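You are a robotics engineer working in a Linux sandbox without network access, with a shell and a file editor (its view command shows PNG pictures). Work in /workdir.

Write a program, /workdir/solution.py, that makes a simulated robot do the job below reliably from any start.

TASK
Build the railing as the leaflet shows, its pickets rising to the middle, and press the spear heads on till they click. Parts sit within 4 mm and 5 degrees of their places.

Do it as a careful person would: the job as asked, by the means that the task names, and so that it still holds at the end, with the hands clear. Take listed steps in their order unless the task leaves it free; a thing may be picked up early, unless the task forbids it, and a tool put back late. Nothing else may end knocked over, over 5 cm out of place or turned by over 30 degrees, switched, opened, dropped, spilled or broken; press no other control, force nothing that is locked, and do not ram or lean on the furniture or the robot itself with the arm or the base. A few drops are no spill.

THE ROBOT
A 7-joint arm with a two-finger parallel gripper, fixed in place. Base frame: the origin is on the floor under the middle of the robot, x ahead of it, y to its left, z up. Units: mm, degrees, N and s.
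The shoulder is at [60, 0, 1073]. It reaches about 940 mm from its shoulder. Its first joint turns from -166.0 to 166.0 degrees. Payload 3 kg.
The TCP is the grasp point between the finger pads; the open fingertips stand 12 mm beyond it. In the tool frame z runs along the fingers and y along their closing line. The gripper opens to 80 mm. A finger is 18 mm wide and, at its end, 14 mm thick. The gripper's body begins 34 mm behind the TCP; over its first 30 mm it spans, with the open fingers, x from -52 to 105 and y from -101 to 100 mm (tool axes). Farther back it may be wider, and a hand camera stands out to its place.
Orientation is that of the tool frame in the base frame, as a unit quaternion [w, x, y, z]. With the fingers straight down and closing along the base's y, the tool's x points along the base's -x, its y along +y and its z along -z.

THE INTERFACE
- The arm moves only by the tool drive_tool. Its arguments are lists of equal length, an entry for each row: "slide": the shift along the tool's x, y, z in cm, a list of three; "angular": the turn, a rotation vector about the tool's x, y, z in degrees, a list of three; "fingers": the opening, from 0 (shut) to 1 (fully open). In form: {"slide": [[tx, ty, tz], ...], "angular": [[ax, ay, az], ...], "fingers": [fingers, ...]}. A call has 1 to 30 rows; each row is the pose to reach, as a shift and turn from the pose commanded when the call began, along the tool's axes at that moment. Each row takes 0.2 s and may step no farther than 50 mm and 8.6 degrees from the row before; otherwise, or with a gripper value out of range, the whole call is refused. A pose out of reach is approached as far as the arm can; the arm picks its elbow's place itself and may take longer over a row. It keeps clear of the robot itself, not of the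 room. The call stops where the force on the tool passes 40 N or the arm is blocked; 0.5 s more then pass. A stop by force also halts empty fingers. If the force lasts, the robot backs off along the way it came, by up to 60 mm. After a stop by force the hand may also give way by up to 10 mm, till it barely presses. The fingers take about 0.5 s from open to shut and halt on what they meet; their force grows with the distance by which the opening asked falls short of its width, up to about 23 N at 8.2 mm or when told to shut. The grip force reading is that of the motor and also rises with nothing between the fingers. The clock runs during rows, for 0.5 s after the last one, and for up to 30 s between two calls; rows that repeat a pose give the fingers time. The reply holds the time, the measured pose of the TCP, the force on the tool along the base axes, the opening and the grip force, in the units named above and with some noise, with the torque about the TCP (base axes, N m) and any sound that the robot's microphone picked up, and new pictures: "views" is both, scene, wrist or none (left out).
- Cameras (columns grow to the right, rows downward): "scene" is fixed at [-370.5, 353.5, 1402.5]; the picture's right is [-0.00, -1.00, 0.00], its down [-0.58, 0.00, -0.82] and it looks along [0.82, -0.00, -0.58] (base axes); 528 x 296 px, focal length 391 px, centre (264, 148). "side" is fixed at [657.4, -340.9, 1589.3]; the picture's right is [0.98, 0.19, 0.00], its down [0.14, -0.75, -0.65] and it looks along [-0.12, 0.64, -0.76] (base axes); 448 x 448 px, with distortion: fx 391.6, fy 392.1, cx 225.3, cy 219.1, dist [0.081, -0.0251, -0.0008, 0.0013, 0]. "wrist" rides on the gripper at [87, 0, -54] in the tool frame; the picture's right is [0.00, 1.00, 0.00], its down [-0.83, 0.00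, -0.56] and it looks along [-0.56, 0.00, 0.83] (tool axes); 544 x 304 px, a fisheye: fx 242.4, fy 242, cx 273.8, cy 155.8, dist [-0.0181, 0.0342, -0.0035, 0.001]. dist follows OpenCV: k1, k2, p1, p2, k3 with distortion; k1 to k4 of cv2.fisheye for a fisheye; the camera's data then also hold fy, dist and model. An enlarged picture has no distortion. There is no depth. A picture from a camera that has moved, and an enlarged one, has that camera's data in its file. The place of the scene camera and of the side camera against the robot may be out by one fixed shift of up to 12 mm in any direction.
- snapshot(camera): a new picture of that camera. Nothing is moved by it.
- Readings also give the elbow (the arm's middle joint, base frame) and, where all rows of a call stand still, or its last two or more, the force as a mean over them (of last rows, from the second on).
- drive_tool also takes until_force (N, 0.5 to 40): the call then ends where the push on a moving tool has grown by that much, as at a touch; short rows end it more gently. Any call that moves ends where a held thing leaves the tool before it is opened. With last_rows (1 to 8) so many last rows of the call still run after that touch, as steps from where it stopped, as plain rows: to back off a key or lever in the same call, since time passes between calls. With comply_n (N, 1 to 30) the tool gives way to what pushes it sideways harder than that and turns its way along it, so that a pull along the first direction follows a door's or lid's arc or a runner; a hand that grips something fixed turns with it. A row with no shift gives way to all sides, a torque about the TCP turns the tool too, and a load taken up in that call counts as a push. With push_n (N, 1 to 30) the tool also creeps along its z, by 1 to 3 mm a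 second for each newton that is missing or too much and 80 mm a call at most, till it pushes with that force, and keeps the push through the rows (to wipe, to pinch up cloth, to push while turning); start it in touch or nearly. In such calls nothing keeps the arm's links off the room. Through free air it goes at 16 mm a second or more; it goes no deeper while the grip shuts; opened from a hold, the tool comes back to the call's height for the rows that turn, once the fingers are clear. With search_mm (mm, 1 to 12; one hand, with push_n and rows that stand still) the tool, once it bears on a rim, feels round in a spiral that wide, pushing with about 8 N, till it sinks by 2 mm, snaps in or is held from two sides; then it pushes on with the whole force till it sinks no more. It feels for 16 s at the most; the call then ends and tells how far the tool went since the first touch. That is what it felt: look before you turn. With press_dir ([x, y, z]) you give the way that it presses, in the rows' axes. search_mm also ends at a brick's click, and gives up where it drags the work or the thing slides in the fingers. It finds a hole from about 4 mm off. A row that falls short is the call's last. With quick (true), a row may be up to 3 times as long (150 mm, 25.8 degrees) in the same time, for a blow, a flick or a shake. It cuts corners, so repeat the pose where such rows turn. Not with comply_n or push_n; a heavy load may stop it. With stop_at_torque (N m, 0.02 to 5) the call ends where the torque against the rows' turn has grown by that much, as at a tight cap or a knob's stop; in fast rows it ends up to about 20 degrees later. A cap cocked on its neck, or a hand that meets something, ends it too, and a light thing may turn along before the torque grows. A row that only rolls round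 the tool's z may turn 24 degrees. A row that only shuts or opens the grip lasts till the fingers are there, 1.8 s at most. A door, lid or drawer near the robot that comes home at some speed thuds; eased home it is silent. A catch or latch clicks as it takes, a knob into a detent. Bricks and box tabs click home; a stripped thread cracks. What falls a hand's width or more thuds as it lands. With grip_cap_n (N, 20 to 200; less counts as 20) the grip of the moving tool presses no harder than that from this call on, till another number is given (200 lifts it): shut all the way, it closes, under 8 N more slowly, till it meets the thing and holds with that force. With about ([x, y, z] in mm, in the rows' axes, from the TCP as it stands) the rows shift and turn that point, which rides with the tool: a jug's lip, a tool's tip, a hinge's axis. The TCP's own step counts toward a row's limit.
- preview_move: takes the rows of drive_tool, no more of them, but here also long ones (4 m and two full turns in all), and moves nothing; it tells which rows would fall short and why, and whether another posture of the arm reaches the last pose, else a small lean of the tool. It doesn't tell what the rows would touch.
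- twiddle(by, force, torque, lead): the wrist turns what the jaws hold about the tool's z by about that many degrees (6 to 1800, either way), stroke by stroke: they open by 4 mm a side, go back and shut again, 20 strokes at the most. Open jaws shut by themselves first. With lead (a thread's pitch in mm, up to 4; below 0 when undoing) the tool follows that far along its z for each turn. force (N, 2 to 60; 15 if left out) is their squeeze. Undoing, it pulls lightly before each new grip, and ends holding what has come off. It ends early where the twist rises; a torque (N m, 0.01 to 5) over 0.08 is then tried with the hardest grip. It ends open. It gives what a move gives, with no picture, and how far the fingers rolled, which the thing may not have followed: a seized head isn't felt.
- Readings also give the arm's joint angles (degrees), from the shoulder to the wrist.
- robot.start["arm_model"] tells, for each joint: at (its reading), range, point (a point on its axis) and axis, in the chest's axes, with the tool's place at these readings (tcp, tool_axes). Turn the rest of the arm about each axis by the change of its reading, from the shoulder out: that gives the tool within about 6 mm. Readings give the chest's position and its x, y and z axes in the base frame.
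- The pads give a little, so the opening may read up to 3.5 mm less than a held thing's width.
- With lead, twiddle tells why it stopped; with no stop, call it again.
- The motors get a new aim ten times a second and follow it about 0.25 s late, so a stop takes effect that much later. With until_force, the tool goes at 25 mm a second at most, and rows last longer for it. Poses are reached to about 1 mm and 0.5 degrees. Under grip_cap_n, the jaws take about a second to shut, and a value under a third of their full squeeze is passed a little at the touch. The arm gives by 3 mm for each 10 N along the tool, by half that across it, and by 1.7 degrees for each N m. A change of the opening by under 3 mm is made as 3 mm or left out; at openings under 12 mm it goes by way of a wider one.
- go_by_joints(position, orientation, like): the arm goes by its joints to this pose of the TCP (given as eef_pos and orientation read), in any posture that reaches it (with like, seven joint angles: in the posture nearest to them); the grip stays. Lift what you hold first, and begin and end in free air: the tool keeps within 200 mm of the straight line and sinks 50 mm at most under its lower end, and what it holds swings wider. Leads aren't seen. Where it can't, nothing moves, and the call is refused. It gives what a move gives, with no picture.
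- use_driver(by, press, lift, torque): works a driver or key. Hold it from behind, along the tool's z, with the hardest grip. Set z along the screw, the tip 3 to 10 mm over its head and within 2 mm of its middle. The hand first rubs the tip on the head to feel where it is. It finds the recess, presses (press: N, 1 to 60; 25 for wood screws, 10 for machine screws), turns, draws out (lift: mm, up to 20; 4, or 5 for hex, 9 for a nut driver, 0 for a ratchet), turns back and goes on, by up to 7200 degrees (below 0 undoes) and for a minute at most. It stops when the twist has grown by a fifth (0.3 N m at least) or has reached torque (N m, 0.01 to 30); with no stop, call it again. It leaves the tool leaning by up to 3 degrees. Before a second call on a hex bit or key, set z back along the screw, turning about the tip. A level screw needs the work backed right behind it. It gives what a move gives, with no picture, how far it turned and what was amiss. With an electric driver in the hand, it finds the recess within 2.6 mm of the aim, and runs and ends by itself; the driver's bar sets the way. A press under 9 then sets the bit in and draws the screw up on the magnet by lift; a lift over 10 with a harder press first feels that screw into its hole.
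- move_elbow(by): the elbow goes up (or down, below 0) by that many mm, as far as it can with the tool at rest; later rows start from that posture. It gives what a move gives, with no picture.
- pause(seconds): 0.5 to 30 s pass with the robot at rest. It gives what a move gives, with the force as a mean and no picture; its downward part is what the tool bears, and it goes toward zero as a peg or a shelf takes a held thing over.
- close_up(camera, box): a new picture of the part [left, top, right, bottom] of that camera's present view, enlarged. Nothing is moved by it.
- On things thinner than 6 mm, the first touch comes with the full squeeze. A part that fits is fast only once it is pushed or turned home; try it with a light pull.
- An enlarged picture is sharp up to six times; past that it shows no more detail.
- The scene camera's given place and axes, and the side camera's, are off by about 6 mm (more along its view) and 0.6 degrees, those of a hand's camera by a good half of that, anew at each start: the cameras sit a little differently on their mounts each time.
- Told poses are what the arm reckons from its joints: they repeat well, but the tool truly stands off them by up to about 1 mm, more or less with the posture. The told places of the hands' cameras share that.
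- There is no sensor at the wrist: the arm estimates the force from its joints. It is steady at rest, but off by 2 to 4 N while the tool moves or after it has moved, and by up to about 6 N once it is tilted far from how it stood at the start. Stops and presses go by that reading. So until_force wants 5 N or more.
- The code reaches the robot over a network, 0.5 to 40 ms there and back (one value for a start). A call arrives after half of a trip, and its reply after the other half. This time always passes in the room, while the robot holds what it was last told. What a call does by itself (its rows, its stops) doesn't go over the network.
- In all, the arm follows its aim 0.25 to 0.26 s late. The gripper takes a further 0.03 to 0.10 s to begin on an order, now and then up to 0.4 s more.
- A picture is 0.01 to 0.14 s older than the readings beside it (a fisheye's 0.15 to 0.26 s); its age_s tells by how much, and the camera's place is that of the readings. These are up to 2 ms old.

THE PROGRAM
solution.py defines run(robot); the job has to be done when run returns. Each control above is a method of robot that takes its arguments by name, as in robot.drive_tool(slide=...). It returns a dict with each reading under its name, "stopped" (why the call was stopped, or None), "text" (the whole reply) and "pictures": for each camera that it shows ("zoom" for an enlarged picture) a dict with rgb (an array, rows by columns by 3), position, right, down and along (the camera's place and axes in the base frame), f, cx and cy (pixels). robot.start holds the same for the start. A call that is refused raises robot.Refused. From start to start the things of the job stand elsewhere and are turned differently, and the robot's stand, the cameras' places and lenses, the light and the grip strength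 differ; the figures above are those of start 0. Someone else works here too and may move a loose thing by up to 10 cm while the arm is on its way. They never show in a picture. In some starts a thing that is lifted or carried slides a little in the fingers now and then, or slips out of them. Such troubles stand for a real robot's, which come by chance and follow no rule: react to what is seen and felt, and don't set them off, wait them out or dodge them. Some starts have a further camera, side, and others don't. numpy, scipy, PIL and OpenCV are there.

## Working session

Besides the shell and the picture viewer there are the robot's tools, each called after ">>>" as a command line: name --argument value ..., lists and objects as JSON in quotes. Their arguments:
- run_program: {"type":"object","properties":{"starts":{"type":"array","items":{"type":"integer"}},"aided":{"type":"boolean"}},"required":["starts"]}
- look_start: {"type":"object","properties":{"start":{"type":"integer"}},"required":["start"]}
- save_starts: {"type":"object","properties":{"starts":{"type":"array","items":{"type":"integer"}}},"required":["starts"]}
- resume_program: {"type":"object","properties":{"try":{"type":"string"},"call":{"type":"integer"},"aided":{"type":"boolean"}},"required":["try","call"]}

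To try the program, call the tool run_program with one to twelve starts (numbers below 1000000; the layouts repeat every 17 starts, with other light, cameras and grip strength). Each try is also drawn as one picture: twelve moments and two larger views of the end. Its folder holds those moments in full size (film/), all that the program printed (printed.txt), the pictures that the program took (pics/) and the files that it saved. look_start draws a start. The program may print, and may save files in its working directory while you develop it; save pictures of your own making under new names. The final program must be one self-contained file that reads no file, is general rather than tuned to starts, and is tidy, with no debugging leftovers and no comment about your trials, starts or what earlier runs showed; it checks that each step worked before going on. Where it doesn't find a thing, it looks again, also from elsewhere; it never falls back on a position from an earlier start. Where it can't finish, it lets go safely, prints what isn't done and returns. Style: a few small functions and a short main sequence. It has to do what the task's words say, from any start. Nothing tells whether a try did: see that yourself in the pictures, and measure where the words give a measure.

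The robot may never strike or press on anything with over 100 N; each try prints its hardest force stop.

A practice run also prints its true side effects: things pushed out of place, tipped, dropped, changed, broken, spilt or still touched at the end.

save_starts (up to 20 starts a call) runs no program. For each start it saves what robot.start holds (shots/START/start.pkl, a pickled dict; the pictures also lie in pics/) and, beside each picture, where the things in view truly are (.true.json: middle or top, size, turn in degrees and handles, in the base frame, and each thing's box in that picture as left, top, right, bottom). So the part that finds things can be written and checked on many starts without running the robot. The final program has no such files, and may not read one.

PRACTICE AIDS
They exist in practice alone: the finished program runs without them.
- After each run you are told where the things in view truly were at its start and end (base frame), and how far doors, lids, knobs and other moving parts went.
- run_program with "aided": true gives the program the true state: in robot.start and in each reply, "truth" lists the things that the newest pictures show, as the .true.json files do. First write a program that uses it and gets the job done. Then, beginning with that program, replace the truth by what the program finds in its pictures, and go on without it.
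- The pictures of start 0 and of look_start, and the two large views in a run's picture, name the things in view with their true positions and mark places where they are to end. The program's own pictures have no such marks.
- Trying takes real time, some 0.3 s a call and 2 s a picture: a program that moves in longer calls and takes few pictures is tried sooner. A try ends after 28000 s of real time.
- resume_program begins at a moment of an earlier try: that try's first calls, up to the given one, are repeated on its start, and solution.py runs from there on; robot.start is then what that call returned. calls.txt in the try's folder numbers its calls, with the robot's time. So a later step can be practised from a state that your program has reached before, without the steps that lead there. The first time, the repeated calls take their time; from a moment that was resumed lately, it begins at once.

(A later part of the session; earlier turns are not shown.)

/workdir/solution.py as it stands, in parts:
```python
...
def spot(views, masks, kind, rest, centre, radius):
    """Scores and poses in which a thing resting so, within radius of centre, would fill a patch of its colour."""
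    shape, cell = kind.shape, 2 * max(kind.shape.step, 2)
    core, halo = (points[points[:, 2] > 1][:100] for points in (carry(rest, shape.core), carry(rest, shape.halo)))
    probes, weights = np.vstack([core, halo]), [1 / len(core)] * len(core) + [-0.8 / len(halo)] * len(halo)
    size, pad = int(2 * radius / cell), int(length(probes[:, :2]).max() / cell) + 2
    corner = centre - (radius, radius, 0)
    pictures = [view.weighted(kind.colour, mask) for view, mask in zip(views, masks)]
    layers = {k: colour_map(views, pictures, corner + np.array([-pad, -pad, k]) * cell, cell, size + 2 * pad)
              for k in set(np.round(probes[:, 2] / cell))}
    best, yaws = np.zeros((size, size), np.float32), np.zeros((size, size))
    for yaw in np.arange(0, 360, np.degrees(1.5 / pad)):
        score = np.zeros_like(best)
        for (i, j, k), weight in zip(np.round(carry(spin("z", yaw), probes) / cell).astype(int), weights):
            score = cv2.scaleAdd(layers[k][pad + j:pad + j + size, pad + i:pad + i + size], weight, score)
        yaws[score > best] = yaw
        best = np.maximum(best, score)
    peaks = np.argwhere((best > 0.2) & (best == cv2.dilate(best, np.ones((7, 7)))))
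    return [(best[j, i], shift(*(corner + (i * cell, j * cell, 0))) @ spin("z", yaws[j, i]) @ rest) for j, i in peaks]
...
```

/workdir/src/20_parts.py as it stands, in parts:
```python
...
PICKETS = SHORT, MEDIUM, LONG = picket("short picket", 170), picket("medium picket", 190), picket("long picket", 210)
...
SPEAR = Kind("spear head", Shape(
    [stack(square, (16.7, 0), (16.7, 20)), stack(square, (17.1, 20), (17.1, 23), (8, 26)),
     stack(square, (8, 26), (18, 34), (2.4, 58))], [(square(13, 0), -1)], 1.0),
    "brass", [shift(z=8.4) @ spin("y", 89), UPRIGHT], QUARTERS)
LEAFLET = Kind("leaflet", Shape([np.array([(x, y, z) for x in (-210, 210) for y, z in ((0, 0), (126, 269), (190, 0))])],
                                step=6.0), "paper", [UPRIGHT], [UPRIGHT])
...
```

```bash
cd /workdir; cat src/30_vision.py src/35_table.py
```

```text
# ---------------------------------------------------------------- fitting shapes to pictures

# log(R/G), log(B/G) and log(G) against the table top's own, and how widely each scatters
COLOURS = {"table": ((0.0, 0.0, -0.1), (0.045, 0.045, 0.4)), "red": ((0.66, -0.29, -0.55), (0.11, 0.07, 0.45)),
           "brass": ((0.22, -0.58, 0.15), (0.045, 0.11, 0.5)), "wood": ((0.32, -0.41, 0.0), (0.045, 0.06, 0.35)),
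           "iron": ((0.15, -0.14, -0.65), (0.06, 0.07, 0.4)), "paper": ((0.15, -0.2, 0.75), (0.07, 0.09, 0.25))}


def tints(rgb):
    r, g, b = np.log(cv2.GaussianBlur(rgb.astype(np.float32), (0, 0), 1.0) + 4).transpose(2, 0, 1)
    return np.dstack([r - g, b - g, g])


class View:
    """An undistorted picture from the wrist camera, with the tool's pose and opening at the time."""

    def __init__(self, picture, opening, lens=LENS, table_tint=None):
        axes = Rotation.from_matrix(np.array([picture[k] for k in ("right", "down", "along")]).T)
        self.tool = pose(axes.as_matrix(), picture["position"]) @ inverse(LENS)
        self.eye, self.opening, self.table_tint = self.tool @ lens, opening, table_tint
        self.f, self.centre = picture["f"], np.array([picture["cx"], picture["cy"]]) - 0.5
        self.rgb, self.hand = picture["rgb"], [(fingers(round(opening)), self.tool), (PALM, self.tool)]
        self.size = np.array(self.rgb.shape[1::-1])
        self.lab = cv2.cvtColor(self.rgb.astype(np.float32) / 255, cv2.COLOR_RGB2Lab) * np.float32([1, 1.5, 1.5])

    @cached_property
    def colours(self):
        """For each colour, how likely each pixel is to be of it."""
        tint = tints(self.rgb) - self.table_tint
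        odds = {name: np.exp(-0.5 * np.sum(((tint - mean) / spread) ** 2, 2)) for name, (mean, spread) in COLOURS.items()}
        total = sum(odds.values()) + 0.003
        return {name: np.float32(odd / total) for name, odd in odds.items()}

    @cached_property
    def detail(self):
        """The fine pattern of light and dark, outside the hand."""
        light = self.lab[..., 0]
        return np.tanh((cv2.GaussianBlur(light, (0, 0), 1.5) - cv2.GaussianBlur(light, (0, 0), 5)) / 1.5) * self.outside([])

    def project(self, points):
        """Pixels of points given in the camera's axes."""
        return points[..., :2] / np.maximum(points[..., 2:], 1) * self.f + self.centre

    def pixels(self, T, points):
        return self.project(carry(inverse(self.eye) @ T, points))

    def holds(self, pixels, margin=4):
        return np.all((pixels > margin) & (pixels < self.size - margin), -1)

    def sample(self, image, pixels):
        column, row = np.moveaxis(np.clip(pixels.round(), 0, self.size - 1).astype(int), -1, 0)
        return image[row, column]

    def open_to(self, T, points, others):
        """Which of the points are in the picture and behind nothing."""
        shown = self.holds(self.pixels(T, points))
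        shown[shown] = unhidden(self.eye[:3, 3], carry(T, points[shown]), [*others, *self.hand])
        return shown

    def edges_of(self, shape, T, others=()):
        """The points on the shape's edges that this view shows, and the edges' directions there."""
        ray = carry(inverse(T), self.eye[:3, 3]) - shape.points
        ray /= length(ray)[:, None]
        one, other = np.sum(ray * shape.one, 1), np.sum(ray * shape.other, 1)
        shown = np.where(shape.sharp, np.maximum(one, other) > 0.02, one * other < 0)
        shown &= (abs(np.sum(ray * shape.ways, 1)) < 0.97) & self.holds(self.pixels(T, shape.points))
        shown &= shown.cumsum() % (1 + shown.sum() // 400) == 0
        shown[shown] = self.open_to(T, shape.points[shown], [(shape, T), *others])
        return shape.points[shown], shape.ways[shown]

    def lines(self, C, points, ways):
        """Pixels and unit normals of edge points; C takes the points to the camera's axes."""
        pixels = self.project(carry(C, points))
        along = self.project(carry(C, points + 0.1 * ways)) - pixels
        return pixels, along[:, ::-1] * (1, -1) / length(along)[:, None]

    def nearest_edge(self, pixels, normals, reach):
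        """How far along each normal the likeliest edge lies, and how clear it is (0 to 1)."""
        step = max(0.5, reach / 6)
        across = np.arange(-16, 17) * step
        along = np.array([-2, 0, 2])[:, None, None] * (normals[:, ::-1] * (1, -1))[:, None, None]
        grid = np.float32(pixels[:, None, None] + across[:, None] * normals[:, None, None] + along)
        grid = grid.reshape(len(pixels), -1, 2)
        colours = cv2.remap(self.lab, grid, None, cv2.INTER_LINEAR, borderMode=cv2.BORDER_REPLICATE)
        colours = sum(np.split(colours, 3, axis=1)) / 3
        colours = cv2.GaussianBlur(colours, (7, 1), max(0.8, 0.9 / step))
        strength = length(np.gradient(colours, axis=1)) / min(step, 1)
        clear = strength / (strength + 1.0)
        peak = (strength >= np.roll(strength, 1, 1)) & (strength > np.roll(strength, -1, 1))
        best = (peak * clear ** 2 * np.exp(-0.5 * (across / reach) ** 2))[:, 1:-1].argmax(1) + 1
        a, b, c = (strength[np.arange(len(best)), best + k] for k in (-1, 0, 1))
        offset = across[best] + step * np.clip(0.5 * (a - c) / np.minimum(a - 2 * b + c, -1e-6), -1, 1)
        return offset, b ** 2 / (b ** 2 + 0.8 ** 2)

    @cached_property
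    def grain(self):
        """Per pixel, the cosine and sine of twice the direction across the edge there."""
        gy, gx = np.gradient(cv2.GaussianBlur(self.lab, (0, 0), 1.2), axis=(0, 1))
        xx, yy, xy = (gx * gx).sum(2), (gy * gy).sum(2), (gx * gy).sum(2)
        return cv2.GaussianBlur(np.dstack([xx - yy, 2 * xy]) / (xx + yy + 0.7)[..., None], (0, 0), 2.0)

    def match(self, T, points, ways, shifts):
        """For each shift of T, how many of the points lie on an edge that runs their way."""
        C = inverse(self.eye) @ T
        nx, ny = self.lines(C, points, ways)[1].T
        pixels = self.project(carry(C, points) + (shifts @ self.eye[:3, :3])[:, None])
        return np.sum(self.sample(self.grain, pixels) * np.c_[nx * nx - ny * ny, 2 * nx * ny], (1, 2))

    def outside(self, things):
        """A mask of the pixels that show none of the things, nor the hand."""
        mask = np.ones(self.rgb.shape[:2], np.float32)
        for shape, T in [*things, *self.hand]:
            for solid in shape.solids:
                corners = carry(inverse(self.eye) @ T, solid)
                if corners[:, 2].min() > 10:
                    cv2.fillConvexPoly(mask, cv2.convexHull(self.project(corners).round().astype(np.int32)), 0)
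        return cv2.erode(mask, np.ones((5, 5)))

    def weighted(self, colour, mask):
        return np.dstack([self.colours[colour] * mask, mask])

    def flattened(self, image, origin, cell, size):
        """The image as it lies on a level square of cells, the first of them at origin."""
        C = inverse(self.eye) @ shift(*origin)
        lens = np.array([[self.f, 0, self.centre[0]], [0, self.f, self.centre[1]], [0, 0, 1]])
        warp = lens @ (C[:3, [0, 1, 3]] * (cell, cell, 1))
        return cv2.warpPerspective(image, warp, (size, size), flags=cv2.INTER_LINEAR | cv2.WARP_INVERSE_MAP)


def unhidden(eye, points, things):
    """Which of the points can be seen from the eye past the things (shape, pose)."""
    shown = np.ones(len(points), bool)
    for shape, T in things:
        origin, ends = carry(inverse(T), eye), carry(inverse(T), points)
        near = shown & np.all((np.minimum(ends, origin) < shape.high) & (np.maximum(ends, origin) > shape.low), 1)
        if near.any():
            shown[near] = ~shape.hides(origin, ends[near])
    return shown


def settle(pairs, cameras, spread, reaches):
    """Finds the numbers x that lay edge points on the pictures' edges.

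    pairs holds (view, points, ways); cameras(x) gives, for each pair, the pose of its points in the
    camera; spread is how far each number is likely to be from 0. Returns x and the share of the
    points that then lie on an edge.
    """
    x, spread = np.zeros(len(spread)), np.asarray(spread, float)
    for reach in reaches:
        here = cameras(x)
        moved = [cameras(x + 0.01 * e) for e in np.eye(len(x))]
        slopes, misses, clears, reach_px = [], [], [], []
        for i, (view, points, ways) in enumerate(pairs):
            pixels, normals = view.lines(here[i], points, ways)
            reach_px.append(np.full(len(points), max(1.0, reach * view.f / carry(here[i], points)[:, 2].mean())))
            miss, clear = view.nearest_edge(pixels, normals, reach_px[-1][0])
            slopes.append(np.array([np.sum((view.project(carry(m[i], points)) - pixels) * normals, 1) / 0.01
                                    for m in moved]).T)
            misses.append(miss)
            clears.append(clear)
        slope, miss, clear, reach_px = map(np.concatenate, (slopes, misses, clears, reach_px))
        change = np.zeros(len(x))
        for _ in range(5):
            rest = (miss - slope @ change) / reach_px
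            weight = clear / (1 + 2 * rest ** 2) ** 2 / (2 * reach_px) ** 2
            change = np.linalg.solve(slope.T @ (slope * weight[:, None]) + np.diag(spread ** -2),
                                     slope.T @ (weight * miss) - x / spread ** 2)
        x += change
    return x, np.mean(clear * (abs(rest) < 1))


def shown_edges(views, shape, T, others):
    pairs = [(view, *view.edges_of(shape, T, others)) for view in views]
    return [pair for pair in pairs if len(pair[1]) > 8]


def fit(views, kind, T, frame, spread, others, reach=1.5):
    """The pose near T whose edges fit the views, and how well they and its colour do (0 to 1).

    spread is how far T may be off, as a nudge in the axes of frame.
    """
    support, own = 0.0, inverse(frame) @ T
    for reaches in (np.geomspace(reach, 1, 2 + int(reach)), (0.7, 0.5, 0.4, 0.4)):
        pairs = shown_edges(views, kind.shape, frame @ own, others)
        if not pairs:
            return T, 0.0
        eyes = [inverse(view.eye) @ frame for view, _, _ in pairs]
        x, support = settle(pairs, lambda x: eyes @ (nudge(x) @ own), spread, reaches)
        own = nudge(x) @ own
    T, core = frame @ own, kind.shape.core[:200]
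    colour = np.concatenate([view.sample(view.colours[kind.colour], view.pixels(T, core[view.open_to(T, core, others)]))
                             for view in views])
    return T, support * min(1.0, (colour.sum() + 1) / (len(colour) + 3) / 0.5)


def search(views, kind, T, frame, span, others):
    """Like fit, for a thing that may be off by as much as span."""
    radius = length(carry(inverse(frame) @ T, kind.shape.corners)).max()
    strides = max(2.0, kind.shape.step) * np.repeat([1, np.degrees(1.5 / radius)], 3)
    steps = [np.arange(-n, n + 1) * stride for n, stride in zip(span // strides, strides)]
    shifts = np.array(list(itertools.product(*steps[:3]))) @ frame[:3, :3].T
    found = []
    for turn in itertools.product(*steps[3:]):
        U = frame @ nudge((0, 0, 0, *turn)) @ inverse(frame) @ T
        pairs = shown_edges(views, kind.shape, U, others)
        score = sum((view.match(U, points, ways, shifts) for view, points, ways in pairs), np.zeros(len(shifts)))
        found.append((score.max() / (20 + sum(len(pair[1]) for pair in pairs)), shift(*shifts[score.argmax()]) @ U))
    starts = [T] + [U for _, U in sorted(found, key=lambda entry: -entry[0])[:2]]
    return max((fit(views, kind, U, frame, np.minimum(span, 3), others) for U in starts), key=lambda entry: entry[1])


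def level(T, kind):
    """The level frame at the middle of a thing."""
    return shift(*carry(T, kind.shape.middle))


def colour_map(views, pictures, origin, cell, size):
    """The views' common word on a level square; pictures hold (value x weight, weight) for each."""
    total = sum(view.flattened(picture, origin, cell, size) for view, picture in zip(views, pictures))
    return total[..., 0] / (total[..., 1] + 0.3)


def spot(views, masks, kind, rest, centre, radius):
    """Scores and poses in which a thing resting so, within radius of centre, would fill a patch of its colour."""
    shape, cell = kind.shape, 2 * max(kind.shape.step, 2)
    rest = shift(*-carry(rest, shape.middle)[:2]) @ rest
    core, halo = (points[abs(points[:, 2] - 23) < 22][:100] for points in (carry(rest, shape.core), carry(rest, shape.halo)))
    probes, weights = np.vstack([core, halo]), [1 / len(core)] * len(core) + [-0.8 / len(halo)] * len(halo)
    size, pad = int(2 * radius / cell), int(length(probes[:, :2]).max() / cell) + 2
    corner = centre - (radius, radius, 0)
    pictures = [view.weighted(kind.colour, mask) for view, mask in zip(views, masks)]
    layers = {k: colour_map(views, pictures, corner + np.array([-pad, -pad, k]) * cell, cell, size + 2 * pad)
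              for k in set(np.round(probes[:, 2] / cell))}
    best, yaws = np.zeros((size, size), np.float32), np.zeros((size, size))
    for yaw in np.arange(0, 180, np.degrees(1.5 / pad)):
        score = np.zeros_like(best)
        for (i, j, k), weight in zip(np.round(carry(spin("z", yaw), probes) / cell).astype(int), weights):
            score = cv2.scaleAdd(layers[k][pad + j:pad + j + size, pad + i:pad + i + size], weight, score)
        yaws[score > best] = yaw
        best = np.maximum(best, score)
    peaks = np.argwhere((best > 0.2) & (best == cv2.dilate(best, np.ones((7, 7)))))
    return [(best[j, i], shift(*(corner + (i * cell, j * cell, 0))) @ spin("z", yaws[j, i]) @ rest) for j, i in peaks]
# ---------------------------------------------------------------- the table and what is on it

SEEN = 0.3        # a fit better than this is taken for the thing
STOCK = {LEAFLET: 1, STAND: 1, SHORT: 2, MEDIUM: 2, LONG: 1, CHANNEL: 1, FLAT: 1, RING: 4, CRADLES: 1, TRESTLE: 1,
         COLLAR: 3, SPEAR: 5}


class Thing:
    """Something on the table; unpacks as its shape and its pose."""

    def __init__(self, kind, T):
        self.kind, self.T, self.place = kind, T, None

    def __iter__(self):
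        return iter((self.kind.shape, self.T))

    @property
    def middle(self):
        return carry(self.T, self.kind.shape.middle)


class Table:
    """The table top as the views show it round a point near its middle: height, tint and outline."""

    def __init__(self, views, near):
        heights = near[2] + np.arange(-150, 151, 5)
        self.centre = max((np.array([*near[:2], z]) for z in heights), key=lambda at: self.accord(views[:5], at))
        patch = np.concatenate([view.flattened(np.dstack([tints(view.rgb), view.outside([])]), self.centre - (200, 200, 0), 5, 80)
                                for view in views]).reshape(-1, 4)
        self.tint = np.median(patch[patch[:, 3] == 1, :3], 0)
        for view in views:
            view.table_tint = self.tint
        origin, cell, size = self.centre - (1000, 1000, 0), 5, 400
        top = colour_map(views, [view.weighted("table", view.outside([])) for view in views], origin, cell, size) > 0.5
        _, patches, stats, _ = cv2.connectedComponentsWithStats(cv2.morphologyEx(np.uint8(top), cv2.MORPH_OPEN, np.ones((3, 3))))
        middle, sides, angle = cv2.minAreaRect(cv2.findNonZero(np.uint8(patches == 1 + stats[1:, 4].argmax())))
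        self.T, self.half = shift(*origin) @ shift(*np.array(middle) * cell) @ spin("z", angle), np.array(sides) * cell / 2

    @staticmethod
    def accord(views, centre):
        """How well the views agree on what lies in the level plane through centre."""
        layers = np.array([view.flattened(view.detail, centre - (400, 400, 0), 4, 200) for view in views])
        return np.sum(layers.sum(0) ** 2) / (np.sum(layers ** 2) + 1e-6)

    @cache
    def mask(self, view):
        """The pixels of a view that have the table top behind them."""
        rays = np.dstack([(np.dstack(np.meshgrid(*map(np.arange, view.size))) - view.centre) / view.f, np.ones(view.size[::-1])])
        rays = rays @ view.eye[:3, :3].T
        reach = (self.centre[2] - view.eye[2, 3]) / np.minimum(rays[..., 2:], -1e-3)
        return np.float32(self.inset(view.eye[:3, 3] + reach * rays) > 0)

    def inset(self, points):
        """How far within the table's outline the points lie."""
        return np.min(self.half - abs(carry(inverse(self.T), points)[..., :2]), -1)


def lens_by_pads(views):
    """The camera's pose in the tool's axes, shifted so that it sees the finger pads where they are."""
    pairs = [(view, *pad_edges(view.opening)) for view in views]
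    shifts = np.array(list(itertools.product(np.arange(-14, 15.0), repeat=3)))
    score = sum(view.match(view.tool, points, ways, shifts @ view.tool[:3, :3].T) for view, points, ways in pairs)
    seen = inverse(LENS) @ shift(*shifts[score.argmax()])
    x, _ = settle(pairs, lambda x: [seen @ shift(*x)] * len(pairs), (2, 2, 2), (1, 0.7, 0.5, 0.3, 0.3))
    return inverse(seen @ shift(*x))


def lens_by_rail(views, lens, T):
    """The camera's pose, turned so that the views agree on the bottom rail near T; that rail; how well they do."""
    pairs = shown_edges(views, BASE.shape, T, [])
    tools = np.array([inverse(view.tool) @ T for view, _, _ in pairs])
    x, support = settle(pairs, lambda x: inverse(lens) @ nudge(x[:6]) @ tools @ nudge((*x[6:9], 0, 0, x[9])),
                        (0.03, 0.03, 0.03, 0.5, 0.5, 0.5, 20, 20, 20, 5), (10, 8, 6, 4, 3, 2, 1.5, 1, 1, 0.7, 0.7, 0.5))
    return inverse(nudge(x[:6])) @ lens, T @ nudge((*x[6:9], 0, 0, x[9])), support


def clash(kind, T, things):
    """Whether a thing at T would stand where one of the things is."""
    core = carry(T, kind.shape.core[:200])
    return any(np.mean(shape.gap(carry(inverse(U), core)) < 0) > 0.15 for shape, U in things)


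def guesses(views, table, kind, rests, things, centre, radius):
    """Rough poses, best first, of things of a kind that rest on the table round centre."""
    masked = [thing for thing in things if kind.colour in (thing.kind.colour, "wood") or thing.kind is LEAFLET
              or (kind.colour, thing.kind.colour) == ("brass", "wood")]
    masks = [view.outside(masked) * table.mask(view) for view in views]
    spots = [entry for rest in rests for entry in spot(views, masks, kind, rest, np.r_[centre[:2], table.centre[2]], radius)]
    return [T for _, T in sorted(spots, key=lambda entry: -entry[0]) if table.inset(level(T, kind)[:3, 3]) > 0]


def measure(views, kind, T, things, play):
    """The pose of a thing that rests within play of T, and how well it fits."""
    seeing = [view for view in views if view.holds(view.pixels(T, kind.shape.middle), -50)]
    turn = 45 if kind is COLLAR else min(15.0, np.degrees(2 * play / length(kind.shape.high - kind.shape.middle)))
    return search(seeing, kind, T, level(T, kind), np.array([play, play, 0.3, 0.1, 0.1, turn]), things)


def find(views, table, kind, rests, things, centre, radius, count):
    """Up to count things of a kind that rest on the table round centre, apart from the things."""
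    fits, tried, solid = [], 0, [thing for thing in things if thing.kind.colour != "wood"]
    for T in guesses(views, table, kind, rests, things, centre, radius):
        sure = [(kind.shape, U) for U, support in fits if support > 0.5 and count > 1]
        if tried < count + 2 and not clash(kind, T, solid + sure):
            tried += 1
            for flip in (0, 180) if kind in (LEAFLET, SPEAR, *PICKETS) else (0,):
                U = level(T, kind) @ spin("z", flip) @ inverse(level(T, kind)) @ T
                fits.append(measure(views, kind, U, things, max(6.0, 3 * kind.shape.step)))
    found = []
    for T, support in sorted(fits, key=lambda entry: -entry[1]):
        if support > SEEN and len(found) < count and not clash(kind, T, solid + found):
            found.append(Thing(kind, T))
    log('find', kind.name, len(found), np.array([support for _, support in fits]))  #DEV
    return found


def pickets_in(stand, views, things):
    """The missing pickets that are in their stand, with the lengths that go best with the tips shown."""
    missing = [kind for kind in PICKETS for _ in range(STOCK[kind] - sum(thing.kind is kind for thing in things))]
    slots = [stand.T @ shift(x, 0, 5) for x in SLOTS]
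    fits = [fit(views, SHORT, T, T, (2, 2, 0.3, 0.5, 0.5, 1), things, 3) for T in slots
            if not clash(SHORT, T, [thing for thing in things if thing is not stand])]
    poses = [T for T, support in sorted(fits, key=lambda entry: -entry[1]) if support > SEEN][:len(missing)]
    marks = [np.cumsum([tip_shown(views, kind, T, things) - 0.5 for kind in PICKETS]) for T in poses]
    log('slots', np.array([support for _, support in fits]), np.array(marks))  #DEV
    kinds = max(itertools.permutations(missing, len(poses)),
                key=lambda kinds: sum(mark[PICKETS.index(kind)] for mark, kind in zip(marks, kinds)))
    return [Thing(kind, T) for kind, T in zip(kinds, poses)]


def tip_shown(views, kind, T, things):
    """The share of the edges of a picket's last 19 mm that the views show."""
    shown, count = 0.0, 3
    for view, points, ways in shown_edges(views, kind.shape, T, things):
        tip = points[:, 2] > kind.shape.high[2] - 19
        if tip.any():
            miss, clear = view.nearest_edge(*view.lines(inverse(view.eye) @ T, points[tip], ways[tip]), 1.5)
            shown, count = shown + clear @ (abs(miss) < 1.5), count + tip.sum()
    return shown / count


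def take_stock(views, table, things, centre, radius, fallen):
    """Adds to the things those that are missing and that the views show; if fallen, also in other rests."""
    for kind, count in STOCK.items():
        if kind is PICKETS[0]:
            things += [found for stand in things if stand.kind is STAND for found in pickets_in(stand, views, things)]
        missing = count - sum(thing.kind is kind for thing in things)
        rests = kind.rests[kind in PICKETS:None if fallen else 1]
        if missing > 0 and rests:
            things += find(views, table, kind, rests, things, centre, radius, missing)


def first_sight(views, pad_views, near):
    """The camera's true pose in the hand, the table and the bottom rail, or None without that rail."""
    lens = lens_by_pads(pad_views)
    for view in views:
        view.eye = view.tool @ lens
    table = Table(views, near)
    fits = [lens_by_rail(views, lens, T) for T in guesses(views, table, BASE, BASE.rests, [], table.centre, 500)[:4]]
    log('rail', np.array([entry[2] for entry in fits]))  #DEV
    lens, T, support = max(fits, key=lambda entry: entry[2], default=(lens, None, 0))
    if support < 0.5:
        return None
    for view in views:
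        view.eye = view.tool @ lens
    table.centre[2] = T[2, 3]
    return lens, table, Thing(BASE, T)
```

```bash
cd /workdir; cat src/40_chain.py src/45_plan.py src/50_arm.py src/55_survey.py; cat exp/s5.py tools/dev.py tools/xb.sh exp/e7.py
```

```text
# ---------------------------------------------------------------- kinematics

class Chain:
    """The arm's kinematics, for many postures at once."""

    def __init__(self, start):
        model = start["arm_model"]
        chest = pose(np.array(start["chest axes"]).T, start["chest position"])
        self.at = np.array(model["at"])
        self.low, self.high = np.array(model["range"]).T
        self.low = np.maximum(self.low, (-360, -40, -360, 40, -360, 15, -360))    # not leant back, stretched or folded
        self.points = carry(chest, model["point"])
        self.axes = np.array(model["axis"]) @ chest[:3, :3].T
        self.axes /= length(self.axes)[:, None]
        self.tool = chest @ pose(Rotation.from_matrix(np.array(model["tool_axes"]).T).as_matrix(), model["tcp"])
        self.shoulder = self.points[0]
        elbow, wrist, forearm, side = self.points[3], self.points[4], self.axes[4], self.axes[5]
        balls = ([(3, elbow + s * self.axes[3], 62) for s in (-45, 45)]
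                 + [(4, wrist - back * forearm + out * side, radius) for back, out, radius in
                    ((300, 0, 62), (220, 0, 62), (175, 45, 52), (120, 80, 38), (65, 90, 42), (0, 65, 65))]
                 + [(5, wrist, 60)] + [(5, carry(self.tool, (0, 0, z)), 58) for z in (-237, -197)]
                 + [(6, carry(self.tool, (0, 0, -140)), 50), (6, carry(self.tool, (0, -60, -125)), 32)])
        self.ball_links, self.ball_centres, self.ball_radii = map(np.array, zip(*balls))

    def links(self, q):
        """How each link has moved from the model's posture."""
        angle = np.radians(q - self.at)
        moved, T = [], np.eye(4)
        for i, (axis, point) in enumerate(zip(self.axes, self.points)):
            K = np.zeros((4, 4))
            K[:3, :3], K[:3, 3] = np.cross(np.eye(3), axis), np.cross(point, axis)
            a = angle[:, i, None, None]
            T = T @ (np.eye(4) + np.sin(a) * K + (1 - np.cos(a)) * (K @ K))
            moved.append(T)
        return np.stack(moved, 1)

    def tools(self, q):
        return self.links(q)[:, -1] @ self.tool

    def balls(self, q):
        """The centres of balls that fill the arm from its elbow to its hand."""
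        links = self.links(q)[:, self.ball_links]
        return np.einsum("njab,jb->nja", links[..., :3, :3], self.ball_centres) + links[..., :3, 3]

    def strain(self, q):
        """The awkwardness of postures (joints near their ends, elbow aside), and its gradient."""
        low, high = np.exp((self.low - q) / 12), np.exp((q - self.high) / 12)
        aside = q * np.array([0, 0, 1, 0, 0.1, 0, 0]) / 90 ** 2 * 0.3
        return (low + high + aside * q).sum(-1), (high - low) / 12 + 2 * aside

    def solve(self, goals, q, rounds=45, ease=1500.0):
        """Postures that reach the goal poses, found from the postures q, and which of them do."""
        q = np.array(q, float)
        for k in range(rounds):
            links = self.links(q)
            tool = links[:, -1] @ self.tool
            axes = np.einsum("njab,jb->nja", links[..., :3, :3], self.axes)
            points = np.einsum("njab,jb->nja", links[..., :3, :3], self.points) + links[..., :3, 3]
            J = np.radians(np.concatenate([np.cross(axes, tool[:, None, :3, 3] - points), 200 * axes], 2))
            turn = Rotation.from_matrix(goals[:, :3, :3] @ tool[:, :3, :3].transpose(0, 2, 1)).as_rotvec()
            miss = np.c_[goals[:, :3, 3] - tool[:, :3, 3], 200 * turn]
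            drift = -self.strain(q)[1] * ease * (k < rounds - 8)
            drift /= np.maximum(1, abs(drift).max(1, keepdims=True) / 4)
            damping = (0.002 + 0.003 * length(miss))[:, None, None] * np.eye(6)
            wanted = miss - np.einsum("nja,nj->na", J, drift)
            step = drift + (J @ np.linalg.solve(J.transpose(0, 2, 1) @ J + damping, wanted[..., None]))[..., 0]
            q = np.clip(q + step / np.maximum(1, abs(step).max(1, keepdims=True) / 20), self.low + 1, self.high - 1)
        return q, length(miss) < 0.5

    def seeds(self, goals):
        """For each goal, postures to search from: the wrist straight, or turned to either side."""
        bearing = heading((goals[:, :3, 3] - self.shoulder).T)
        found = []
        for swing, elbow, twist in ((0, 0, 0), (-20, 25, 100), (20, -25, -100)):
            q = np.tile([0.0, 20, elbow, 110, twist, 50, 0], (len(goals), 1))
            q[:, 0] = bearing + swing
            off = self.tools(q)[:, :3, :3].transpose(0, 2, 1) @ goals[:, :3, :3]
            roll = np.degrees(np.arctan2(off[:, 1, 0] - off[:, 0, 1], off[:, 0, 0] + off[:, 1, 1]))
            middle = (self.low[6] + self.high[6]) / 2
            q[:, 6] = np.clip(middle + wrap(roll - middle), self.low[6] + 10, self.high[6] - 10)
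            found.append(q)
        return np.stack(found, 1)


# ---------------------------------------------------------------- planning

class Room:
    """The space that the table, some things on it and the cameras' poles leave to the arm."""

    def __init__(self, chain, table, things, poles):
        self.chain, self.table, self.top = chain, table, table.centre[2]
        clouds = [(carry(thing.T, thing.kind.shape.skin), 15 * (thing.kind is LEAFLET)) for thing in things]
        clouds += [(np.linspace((*pole[:2], self.top), pole, 40), 70) for pole in poles]
        self.points = np.vstack([points for points, _ in clouds])
        self.berths = np.concatenate([np.full(len(points), berth) for points, berth in clouds])
        self.tree = KDTree(self.points)

    def lift(self, tool, opening, margin=0.0, held=None):
        """How far the hand, and what it holds (shape, pose in the tool), must be raised to be free from there up."""
        bodies = [(fingers(opening), tool, 1.3), (PALM, tool, 3.0), (FITTINGS, tool, 3.0)]
        lift = 0.0
        for shape, T, least in bodies + ([(held[0], tool @ held[1], 0.0)] if held else []):
            corners, margins = carry(T, shape.corners), self.berths + least + margin
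            near = np.flatnonzero(self.points[:, 2] + margins > corners[:, 2].min())
            beside = abs(self.points[near, :2] - (corners.min(0) + corners.max(0))[:2] / 2) - np.ptp(corners, axis=0)[:2] / 2
            near = near[np.maximum(*beside.T) < margins[near]]
            lift = max(lift, self.top + least + margin - corners[:, 2].min(),
                       shape.lift_over(carry(inverse(T), self.points[near]), T[2, :3], margins[near]))
        return lift

    def arm_gap(self, q):
        """How far the arm keeps off everything, its own stand included, in each posture."""
        centres = self.chain.balls(q)
        distance, nearest = self.tree.query(centres, distance_upper_bound=200)
        distance = np.minimum(distance - np.r_[self.berths, 0][nearest], centres[..., 2] - self.top)
        stand = length(centres[:, -5:, :2] - self.chain.shoulder[:2]).min(1) - 230
        return np.minimum((distance - self.chain.ball_radii).min(1), stand)

    def passable(self, a, b, opening, held):
        q = np.linspace(a, b, 2 + int(abs(b - a) @ (1, 1, 0.7, 0.7, 0.3, 0.4, 0.15) / 1.5))
        return self.arm_gap(q).min() > 2 and all(self.lift(tool, opening, 12, held) == 0 for tool in self.chain.tools(q))

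    def raised(self, q):
        """Postures that hold the tool higher and higher, drawn in where it would be out of reach."""
        tool, found = self.chain.tools(q[None])[0], [q]
        inward = (self.chain.shoulder - tool[:3, 3])[:2]
        for up in (60, 130, 210, 300, 400):
            goals = np.array([shift(*inward / length(inward) * pull * up, up) @ tool for pull in (0, 0.2, 0.4, 0.7)])
            postures, reached = self.chain.solve(goals, [found[-1]] * 4, ease=0)
            found += list(postures[reached][:1])
        return found

    def route(self, start, end, opening, held):
        """The postures of the lowest free way from start to end, or None."""
        ups, downs = ([q for i, q in enumerate(self.raised(a)) if i == 0 or self.passable(a + (q - a) / 4, q, opening, held)]
                      for a in (start, end))
        for i, j in sorted(itertools.product(range(len(ups)), range(len(downs))), key=sum):
            if self.passable(ups[i], downs[j], opening, held):
                return [ups[i]] * (i > 0) + [downs[j]] * (j > 0) + [end]
        return None


class Place:
    """Where a thing is to be taken or left. It comes down to T from rise above, and may be let go slack above."""

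    def __init__(self, T, rise=0.0, slack=0.0):
        self.T, self.rise, self.slack = T, rise, slack


Lane = namedtuple("Lane", "cost place grip hold top q")     # the hand comes down from top above place.T @ hold, in posture q


def lanes(room, kind, place, grips):
    """For each of the grips that can be used at a place, the best way to come down there."""
    chain, drafts = room.chain, []
    for grip in grips:
        for hold in kind.turns @ grip.hold:
            tool = place.T @ hold
            low = room.lift(tool, grip.opening) if tool[2, 2] < 0.2 else np.inf
            if low <= place.slack:
                tight = sum(room.lift(shift(z=low) @ tool, grip.opening, margin) > 2 * margin for margin in (3, 8))
                top = max(place.rise + 45, 65, room.lift(tool, 80, 16, (kind.shape, inverse(hold))))
                drafts.append(Lane(grip.cost + low / 60 + tight / 3, place, grip, hold, top, np.linspace(low, top, 3)))
    if not drafts:
        return {}
    goals = np.array([[shift(z=up) @ place.T @ lane.hold for up in lane.q] for lane in drafts]).repeat(3, 0)
    q, works = chain.solve(goals[:, 0], chain.seeds(goals[::3, 0]).reshape(-1, 7))
    costs = np.where(works, 0.0, np.inf)
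    for stop in range(3):
        live = np.isfinite(costs)
        if live.any():
            q[live], works = chain.solve(goals[live, stop], q[live], rounds=12, ease=0)
            gap = room.arm_gap(q[live])
            costs[live] += np.where(works & (gap > 8), chain.strain(q[live])[0] / 3 + 3 / np.maximum(gap, 8), np.inf)
    found = [lane._replace(cost=lane.cost + costs[3 * i + k], q=q[3 * i + k]) for i, lane in enumerate(drafts) for k in range(3)]
    return {lane.grip: lane for lane in sorted(found, key=lambda lane: -lane.cost) if np.isfinite(lane.cost)}


def free_spots(room, radius):
    """Two points of the table within easy reach that are far from everything, and from each other."""
    table, shoulder = room.table, room.chain.shoulder
    grid = carry(table.T, np.mgrid[-800:800:20, -800:800:20, :1].reshape(3, -1).T)
    grid[:, 2] = room.top
    space = np.minimum(KDTree(room.points[:, :2]).query(grid[:, :2])[0], table.inset(grid)) - radius
    merit = np.where(space > 30, np.minimum(space, 110) - abs(length((grid - shoulder)[:, :2]) - 560) / 3, -np.inf)
    spots = []
    while len(spots) < 2 and merit.max() > -np.inf:
        spots.append(grid[merit.argmax()])
        merit[length(grid - spots[-1]) < 200] = -np.inf
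    return spots


def halts(room, kind):
    """Places on the table where a thing can be put down to be gripped anew."""
    radius = length(kind.shape.high - kind.shape.middle)
    rests = [shift(*-carry(rest, kind.shape.middle)[:2]) @ rest for rest in kind.halts]
    return [Place(shift(*spot) @ spin("z", heading(spot - room.chain.shoulder) + yaw) @ rest)
            for spot in free_spots(room, radius) for rest in rests
            for yaw in ((0, 30, 60) if rest[2, 2] > 0.9 and radius < 50 else (0, 90, 180, 270))]


def by_way_of_halts(room, kind, onward):
    """Adds to the lanes onward (one for each grip) those to halts from which they can be reached."""
    stops = [lanes(room, kind, place, GRIPS[kind]) for place in halts(room, kind)]
    onward = dict(onward)
    for stop in stops + stops:
        rest = min((lane.cost + onward[grip].cost for grip, lane in stop.items() if grip in onward), default=np.inf)
        for grip, lane in stop.items():
            if lane.cost + rest + 2 < (onward[grip].cost if grip in onward else np.inf):
                onward[grip] = lane._replace(cost=lane.cost + rest + 2)
    return onward


# ---------------------------------------------------------------- moving and looking

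class Arm:
    """The robot, driven by tool poses. T is the pose commanded; the wrist camera's place corrects the readings."""

    def __init__(self, robot):
        self.robot, self.reply, self.chain = robot, robot.start, Chain(robot.start)
        self.lens, self.table_tint, self.bias, self.sounds = LENS, None, np.zeros(3), ""
        self.T, self.opening = self.measured, self.gap

    @property
    def measured(self):
        w, x, y, z = self.reply["orientation"]
        return pose(Rotation.from_quat([x, y, z, w]).as_matrix(), self.reply["eef_pos"] + self.bias)

    @property
    def q(self):
        return np.array(self.reply["joint angles"])

    @property
    def gap(self):
        return self.reply["finger_gap"]

    def ended(self, reply, T):
        """Takes in the reply to a move towards T, and tells whether the tool got there."""
        self.reply, self.sounds = reply, self.sounds + str(reply.get("heard", ""))
        arrived = not reply["stopped"] and "out of reach" not in reply["text"]
        self.T = T if arrived else self.measured
        note_move(self, T)  #DEV
        return arrived

    def move(self, *poses, opening=None, step=30.0, rests=0, **options):
        """Drives the tool straight through the poses, step mm a row; tells whether it got there."""
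        self.opening, path = self.opening if opening is None else opening, []
        for A, B in zip((self.T, *poses), poses):
            way = apart(A, B)
            count = int(max(length(way[:3]) / step, length(way[3:]) / 7)) + 1
            path += [A @ nudge(way * (k + 1) / count) for k in range(count)]
        path += [(self.T, *poses)[-1]] * rests
        for first in range(0, len(path), 30):
            part = path[first:first + 30]
            rows = np.array([apart(self.T, T) for T in part])
            reply = self.robot.drive_tool(slide=(rows[:, :3] / 10).tolist(), angular=rows[:, 3:].tolist(),
                                          fingers=[min(1.0, self.opening / 80)] * len(rows), views="none", **options)
            if not self.ended(reply, part[-1]):
                return False
        return True

    def fingers(self, opening):
        if opening != self.opening:
            self.move(opening=opening, rests=3)

    def swing(self, q):
        """Goes to the posture q by the joints; tells whether the tool got there."""
        T = self.chain.tools(q[None])[0]
        x, y, z, w = Rotation.from_matrix(T[:3, :3]).as_quat()
        reply = self.robot.go_by_joints(position=(T[:3, 3] - self.bias).tolist(), orientation=[w, x, y, z], like=q.tolist())
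        return self.ended(reply, T)

    def look(self, points=None):
        """A view at rest, enlarged so far as still shows the points."""
        self.reply, camera = self.robot.pause(seconds=0.5), self.robot.start["pictures"]["wrist"]
        centre, height = np.array([camera["cx"], camera["cy"]]), camera["rgb"].shape[0]
        low, side = np.array([centre[0] - 0.41 * height, 0]), 0.82 * height
        if points is not None:
            rays = carry(inverse(self.T @ self.lens), points)
            aside = length(rays[:, :2])[:, None] + 1e-6
            pixels = rays[:, :2] / aside * np.arctan2(aside, rays[:, 2:]) * camera["f"]
            pixels = np.clip(pixels, -height / 2, height / 2) + centre
            side = np.clip(np.ptp(pixels, axis=0).max() + 10, 0.35 * height, height)
            low = (pixels.min(0) + pixels.max(0) - side) / 2
            low[1] = np.clip(low[1], 0, height - side)
        picture = self.robot.close_up(camera="wrist", box=[int(v) for v in (*low, *(low + side))])["pictures"]["zoom"]
        view = View(picture, self.gap, self.lens, self.table_tint)
        self.T, self.bias = view.tool, view.tool[:3, 3] - self.reply["eef_pos"]
        note_view(self, view, picture)  #DEV
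        return view


def work_point(arm):
    """A point near the middle of the work: where the scene camera looks, at about a table's height."""
    camera = arm.robot.start["pictures"]["scene"]
    eye, along = np.array(camera["position"]), np.array(camera["along"])
    return eye + along * (arm.chain.shoulder[2] - 330 - eye[2]) / along[2]


def lookouts(arm, turn=0.0):
    """Postures high over the table from which the camera covers it: a near row and a far row."""
    shoulder = arm.chain.shoulder
    ahead = heading(work_point(arm) - shoulder) + turn
    rows = [(420, a, 0, 0) for a in (-36, -18, 0, 18, 36)] + [(640, a, 38, 180) for a in (28, 9, -9, -28)]
    goals = np.array([hand_pose(carry(shift(*shoulder) @ spin("z", ahead + a), (r, 0, 150)), ahead + a, tilt, roll)
                      for r, a, tilt, roll in rows])
    return arm.chain.solve(goals, arm.chain.seeds(goals)[:, 0])[0]


exec(open('/workdir/exp/data.py').read())
LINES=[]
def log(*a): LINES.append(a)
def err(t,truth):
    c=[u for u in truth if u.kind is t.kind]
    u=min(c,key=lambda u:length(u.middle-t.middle))
    return length(u.middle-t.middle),min(length(apart(u.T@S,t.T)[3:]) for S in t.kind.turns)
def truth_of(n):
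    th={}
    for l in survey(17+n%17):
        for k,U in true_things(l[3]): th[(k.name,tuple(U[:3,3].round()))]=Thing(k,U)
    return list(th.values())
def sight(n):
    V=load_views(glob.glob(f'/workdir/runs/01[23]_start{n}')[0]); views=V[:9]
    az=heading(views[2].tool[:3,3]-[60,0,0]); near=np.array([60+560*np.cos(np.radians(az)),560*np.sin(np.radians(az)),743.])
    return views,*first_sight(views,V[9:11],near)
if __name__=='__main__':
  for n in eval(sys.argv[1]):
    t0=time.time(); LINES.clear(); views,lens,tb,base=sight(n); truth=truth_of(n); things=[base]; t1=time.time()
    take_stock(views,tb,things,tb.centre,650,False)
    line=f'{n} z{base.T[2,3]:.1f} base {err(base,truth)[0]:.1f} {np.sort(LINES[0][1])[::-1][:2]}'
    for l in LINES[1:]:
        if l[0]=='slots': line+=' '+' '.join(','.join(f'{100*x:.0f}' for x in np.diff(m)) for m in l[2][np.argsort(l[2][:,2])])
        else:
            c=STOCK[KINDS[l[1]]]; s=np.r_[np.sort(l[3])[::-1],np.zeros(6)]; line+=f' |{l[1][:2]}{l[1][-1]}{"" if l[2]==c else "!!%d"%l[2]} {100*s[c-1]:.0f}/{100*s[c]:.0f}'
    bad=[(t.kind.name,*np.round(err(t,truth)).tolist()) for t in things if t.kind.colour not in('wood','paper') and t.kind is not SPEAR and (err(t,truth)[0]>3 or err(t,truth)[1]>10)]
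    print(line,bad,round(t1-t0),round(time.time()-t1),flush=True)
    ims=[draw(v,[tuple(t) for t in things],things) for v in views]; mont(ims,f'/workdir/tmp/inv{n%17}.png',3,.8)
    pickle.dump(([(t.kind.name,t.T) for t in things],tb.T,tb.half,tb.centre),open(f'/workdir/tmp/inv{n%17}.pkl','wb'))
import glob,pickle,sys
sys.path.insert(0,'/workdir/tools')
from mont import mont
for _f in sorted(glob.glob('/workdir/src/*.py')): exec(compile(open(_f).read(),_f,'exec'))
np.set_printoptions(precision=2,suppress=True,linewidth=200)
def draw(view,items,others=(),gam=.75,im=None):
    if im is None: im=(255*(view.rgb[...,::-1]/255.)**gam).astype('u1').copy()
    for k,(s,T) in enumerate(items):
        p,w=view.edges_of(s,T,others)
        for u in view.project(carry(inverse(view.eye)@T,p)):
            cv2.circle(im,(int(round(u[0]*16)),int(round(u[1]*16))),8,[(0,255,0),(255,255,0),(255,0,255)][k%3],-1,cv2.LINE_AA,4)
    return im
def load_views(run,idx=None):
    out=[];f=open(run+'/pics.pkl','rb')
    while True:
        try: p,op,lens,tint,clock=pickle.load(f)
        except EOFError: break
        if idx is None or len(out) in idx:
            p['rgb']=cv2.imdecode(p['rgb'],1); v=View(p,op,lens,tint); v.clock=clock
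        else: v=None
        out.append(v)
    return out
KINDS={k.name:k for k in [BASE,*STOCK]}
cat /workdir/src/[0-5]*.py $1 > /workdir/solution.py
def run(robot):
    arm=Arm(robot); Q=lookouts(arm)
    arm.move(shift(z=arm.chain.shoulder[2]+150-arm.T[2,3])@arm.T,opening=80)
    for q in Q:
        arm.swing(q); arm.look()
    for opening in (30,80):
        arm.fingers(opening); arm.look(carry(arm.T,box(-25,25,-opening/2-25,opening/2+25,-15,20)))
```

```bash
cd /workdir; cat exp/data.py; cat tmp/o1.txt | tail -n +9
```

```text
exec(open('/workdir/tools/dev.py').read())
import time
def rundir(n): return f'/workdir/runs/{"009" if n<29 else "010"}_start{n}'
def survey(n):
    L=pickle.load(open(rundir(n)+'/log.pkl','rb')); return L
NAMES={'bottom rail':BASE,'short picket':SHORT,'medium picket':MEDIUM,'long picket':LONG,'cast collar':COLLAR,'channel rail':CHANNEL,'flat rail':FLAT,'iron ring':RING,'spear head':SPEAR}
def true_things(tr):
    out=[]
    for t in tr:
        k=NAMES[t['name']]; R=spin('z',t['yaw']+(180 if k is SPEAR else 0))@k.rests[0]; R[:3,3]=0
        T=shift(*t['centre'])@R@shift(*-k.shape.middle); out.append((k,T))
    return out
```

View /workdir/tmp/inv0.png

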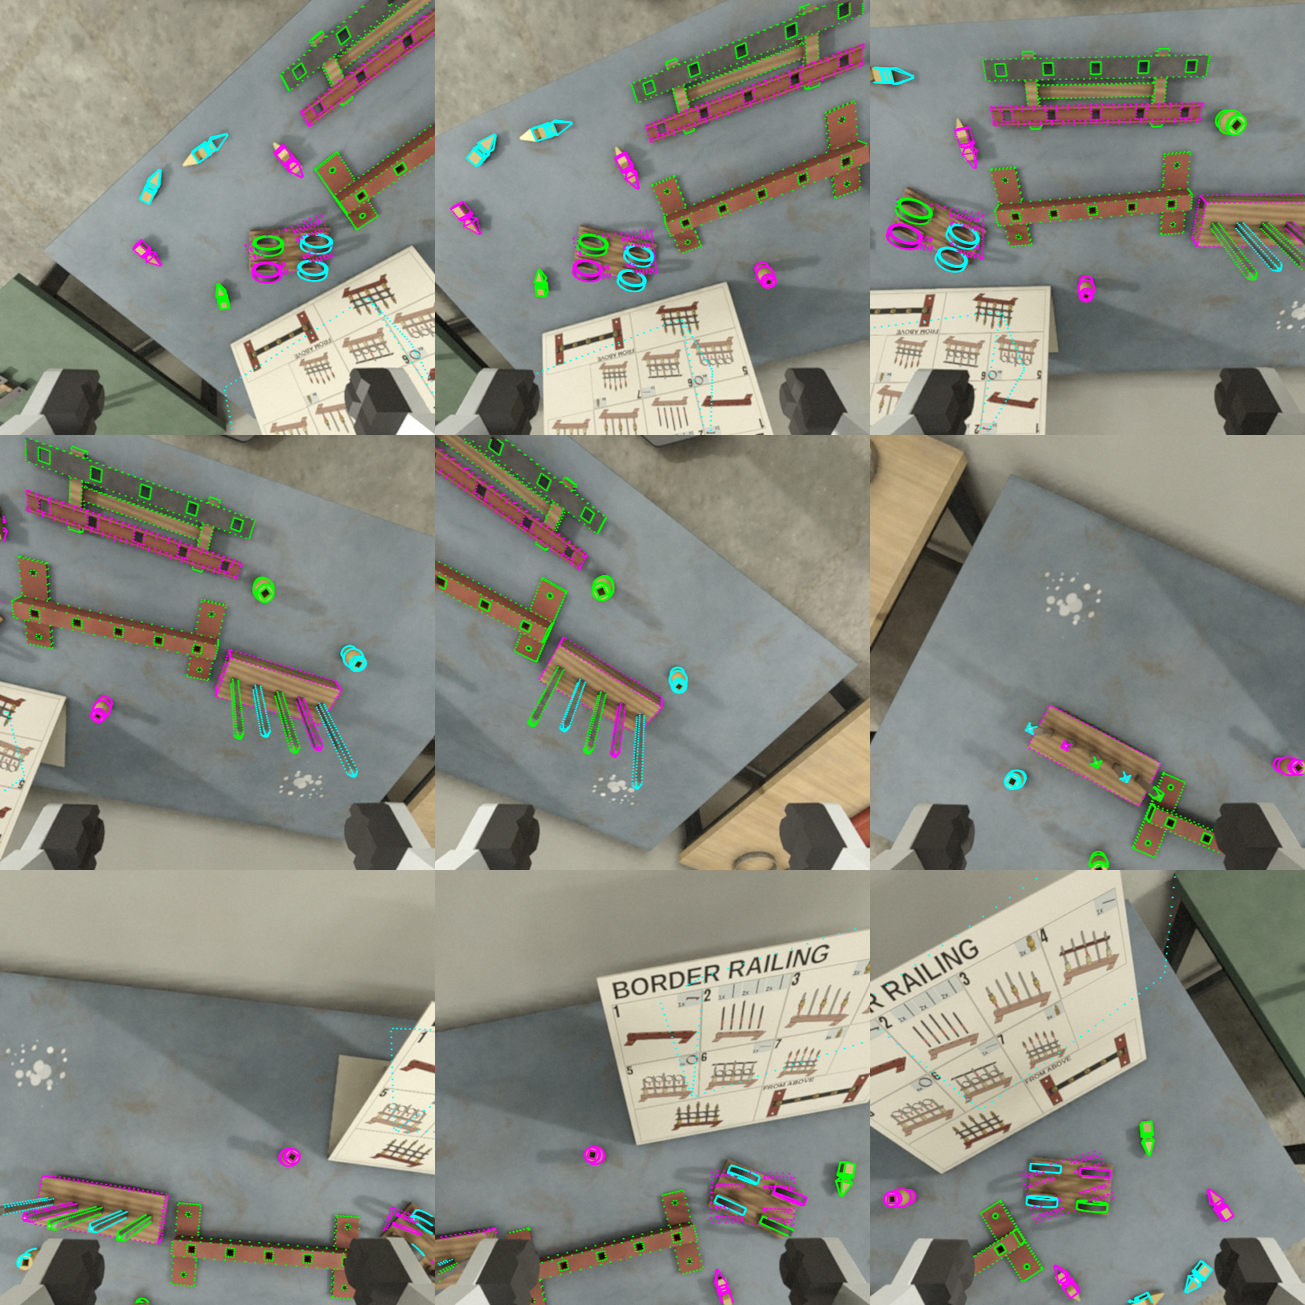

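```bash
cd /workdir; pkill -f exp/s5.py; python - <<'E'
import re
p='src/30_vision.py'; s=open(p).read()
s=s.replace("core, halo = (points[abs(points[:, 2] - 23) < 22][:100] for points in","core, halo = (points[points[:, 2] > 1][:100] for points in")
s=s.replace("for yaw in np.arange(0, 180, np.degrees(1.5 / pad)):","for yaw in np.arange(0, 360 if kind in POINTED else 180, np.degrees(1.5 / pad)):")
open(p,'w').write(s)
p='src/20_parts.py'; s=open(p).read()
s=s.rstrip()+"\nPOINTED = (LEAFLET, SPEAR, *PICKETS)        # these look different from their two ends\n\n\n"
open(p,'w').write(s)
p='src/35_table.py'; s=open(p).read()
s=s.replace("for flip in (0, 180) if kind in (LEAFLET, SPEAR, *PICKETS) else (0,):","for flip in (0, 180) if kind in POINTED else (0,):")
open(p,'w').write(s)
E
export OMP_NUM_THREADS=1 OPENBLAS_NUM_THREADS=1
(python exp/s5.py "[34,37,40]" > tmp/o1.txt 2>&1 &) ; python exp/s5.py "[35,39,41]" > tmp/o2.txt 2>&1; sleep 15; cat tmp/o1.txt tmp/o2.txt
```

```text
34 z739.6 base 1.0 [0.78 0.39] |let 37/35 |pid 83/37 -11,-21 -16,-19 -1,22 35,-20 36,-7 |chl 59/51 |fll 81/68 |rig 78/31 |rid 33/30 |tre 63/35 |cor 70/27 |spd 65/45 [] 8 47
37 z739.2 base 1.7 [0.72 0.33] |let 39/25 |pid 84/28 -20,-28 -10,-10 31,-29 32,-11 8,23 |chl 51/43 |fll 72/48 |rig 74/24 |rid 33/31 |tre 50/32 |cor 71/27 |spd 66/47 [] 7 54
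40 z740.3 base 1.2 [0.75 0.35] |let 43/30 |pid 92/22 -27,-35 -31,-24 37,-31 39,-22 4,35 |chl 60/48 |fll 84/63 |rig 76/31 |rid 33/29 |tre 55/38 |cor 78/31 |spd 69/49 [] 8 49
35 z739.8 base 1.1 [0.8  0.42] |let 46/46 |pid 89/26 -10,-20 -7,-15 -3,29 25,-9 35,-11 |chl 63/56 |fll 85/70 |rig 82/41 |rid 36/34 |tre 64/35 |cor 79/36 |spd 70/52 [] 8 54
39 z739.0 base 1.5 [0.8  0.44] |let 54/52 |pid 91/31 -7,-7 -7,-9 30,-11 4,21 26,17 |chl 61/61 |fll 85/66 |rig 79/0 |rid 50/41 |tre 66/30 |cor 81/30 |spd 68/48 [] 8 51
41 z739.1 base 1.3 [0.78 0.44] |let 47/46 |pid 88/29 -11,-5 -4,-12 39,-13 37,-6 9,36 |chl 61/59 |fll 85/69 |rig 80/37 |rid 38/31 |tre 64/54 |cor 76/27 |spd 66/49 [('channel rail', 14.0, 0.0)] 8 48
```

```bash
cd /workdir; rm -f tmp/a.png; python - <<'E'
import cv2,numpy as np
ims=[cv2.imread(f'tmp/inv{k}.png') for k in (0,3,6,1,5,7)]
rows=[im[870:] for im in ims]
cv2.imwrite('tmp/a.png',cv2.resize(np.vstack([np.hstack(rows[i:i+2]) for i in (0,2,4)]),None,fx=.75,fy=.75,interpolation=cv2.INTER_AREA))
E
```

```text
(no output)
```

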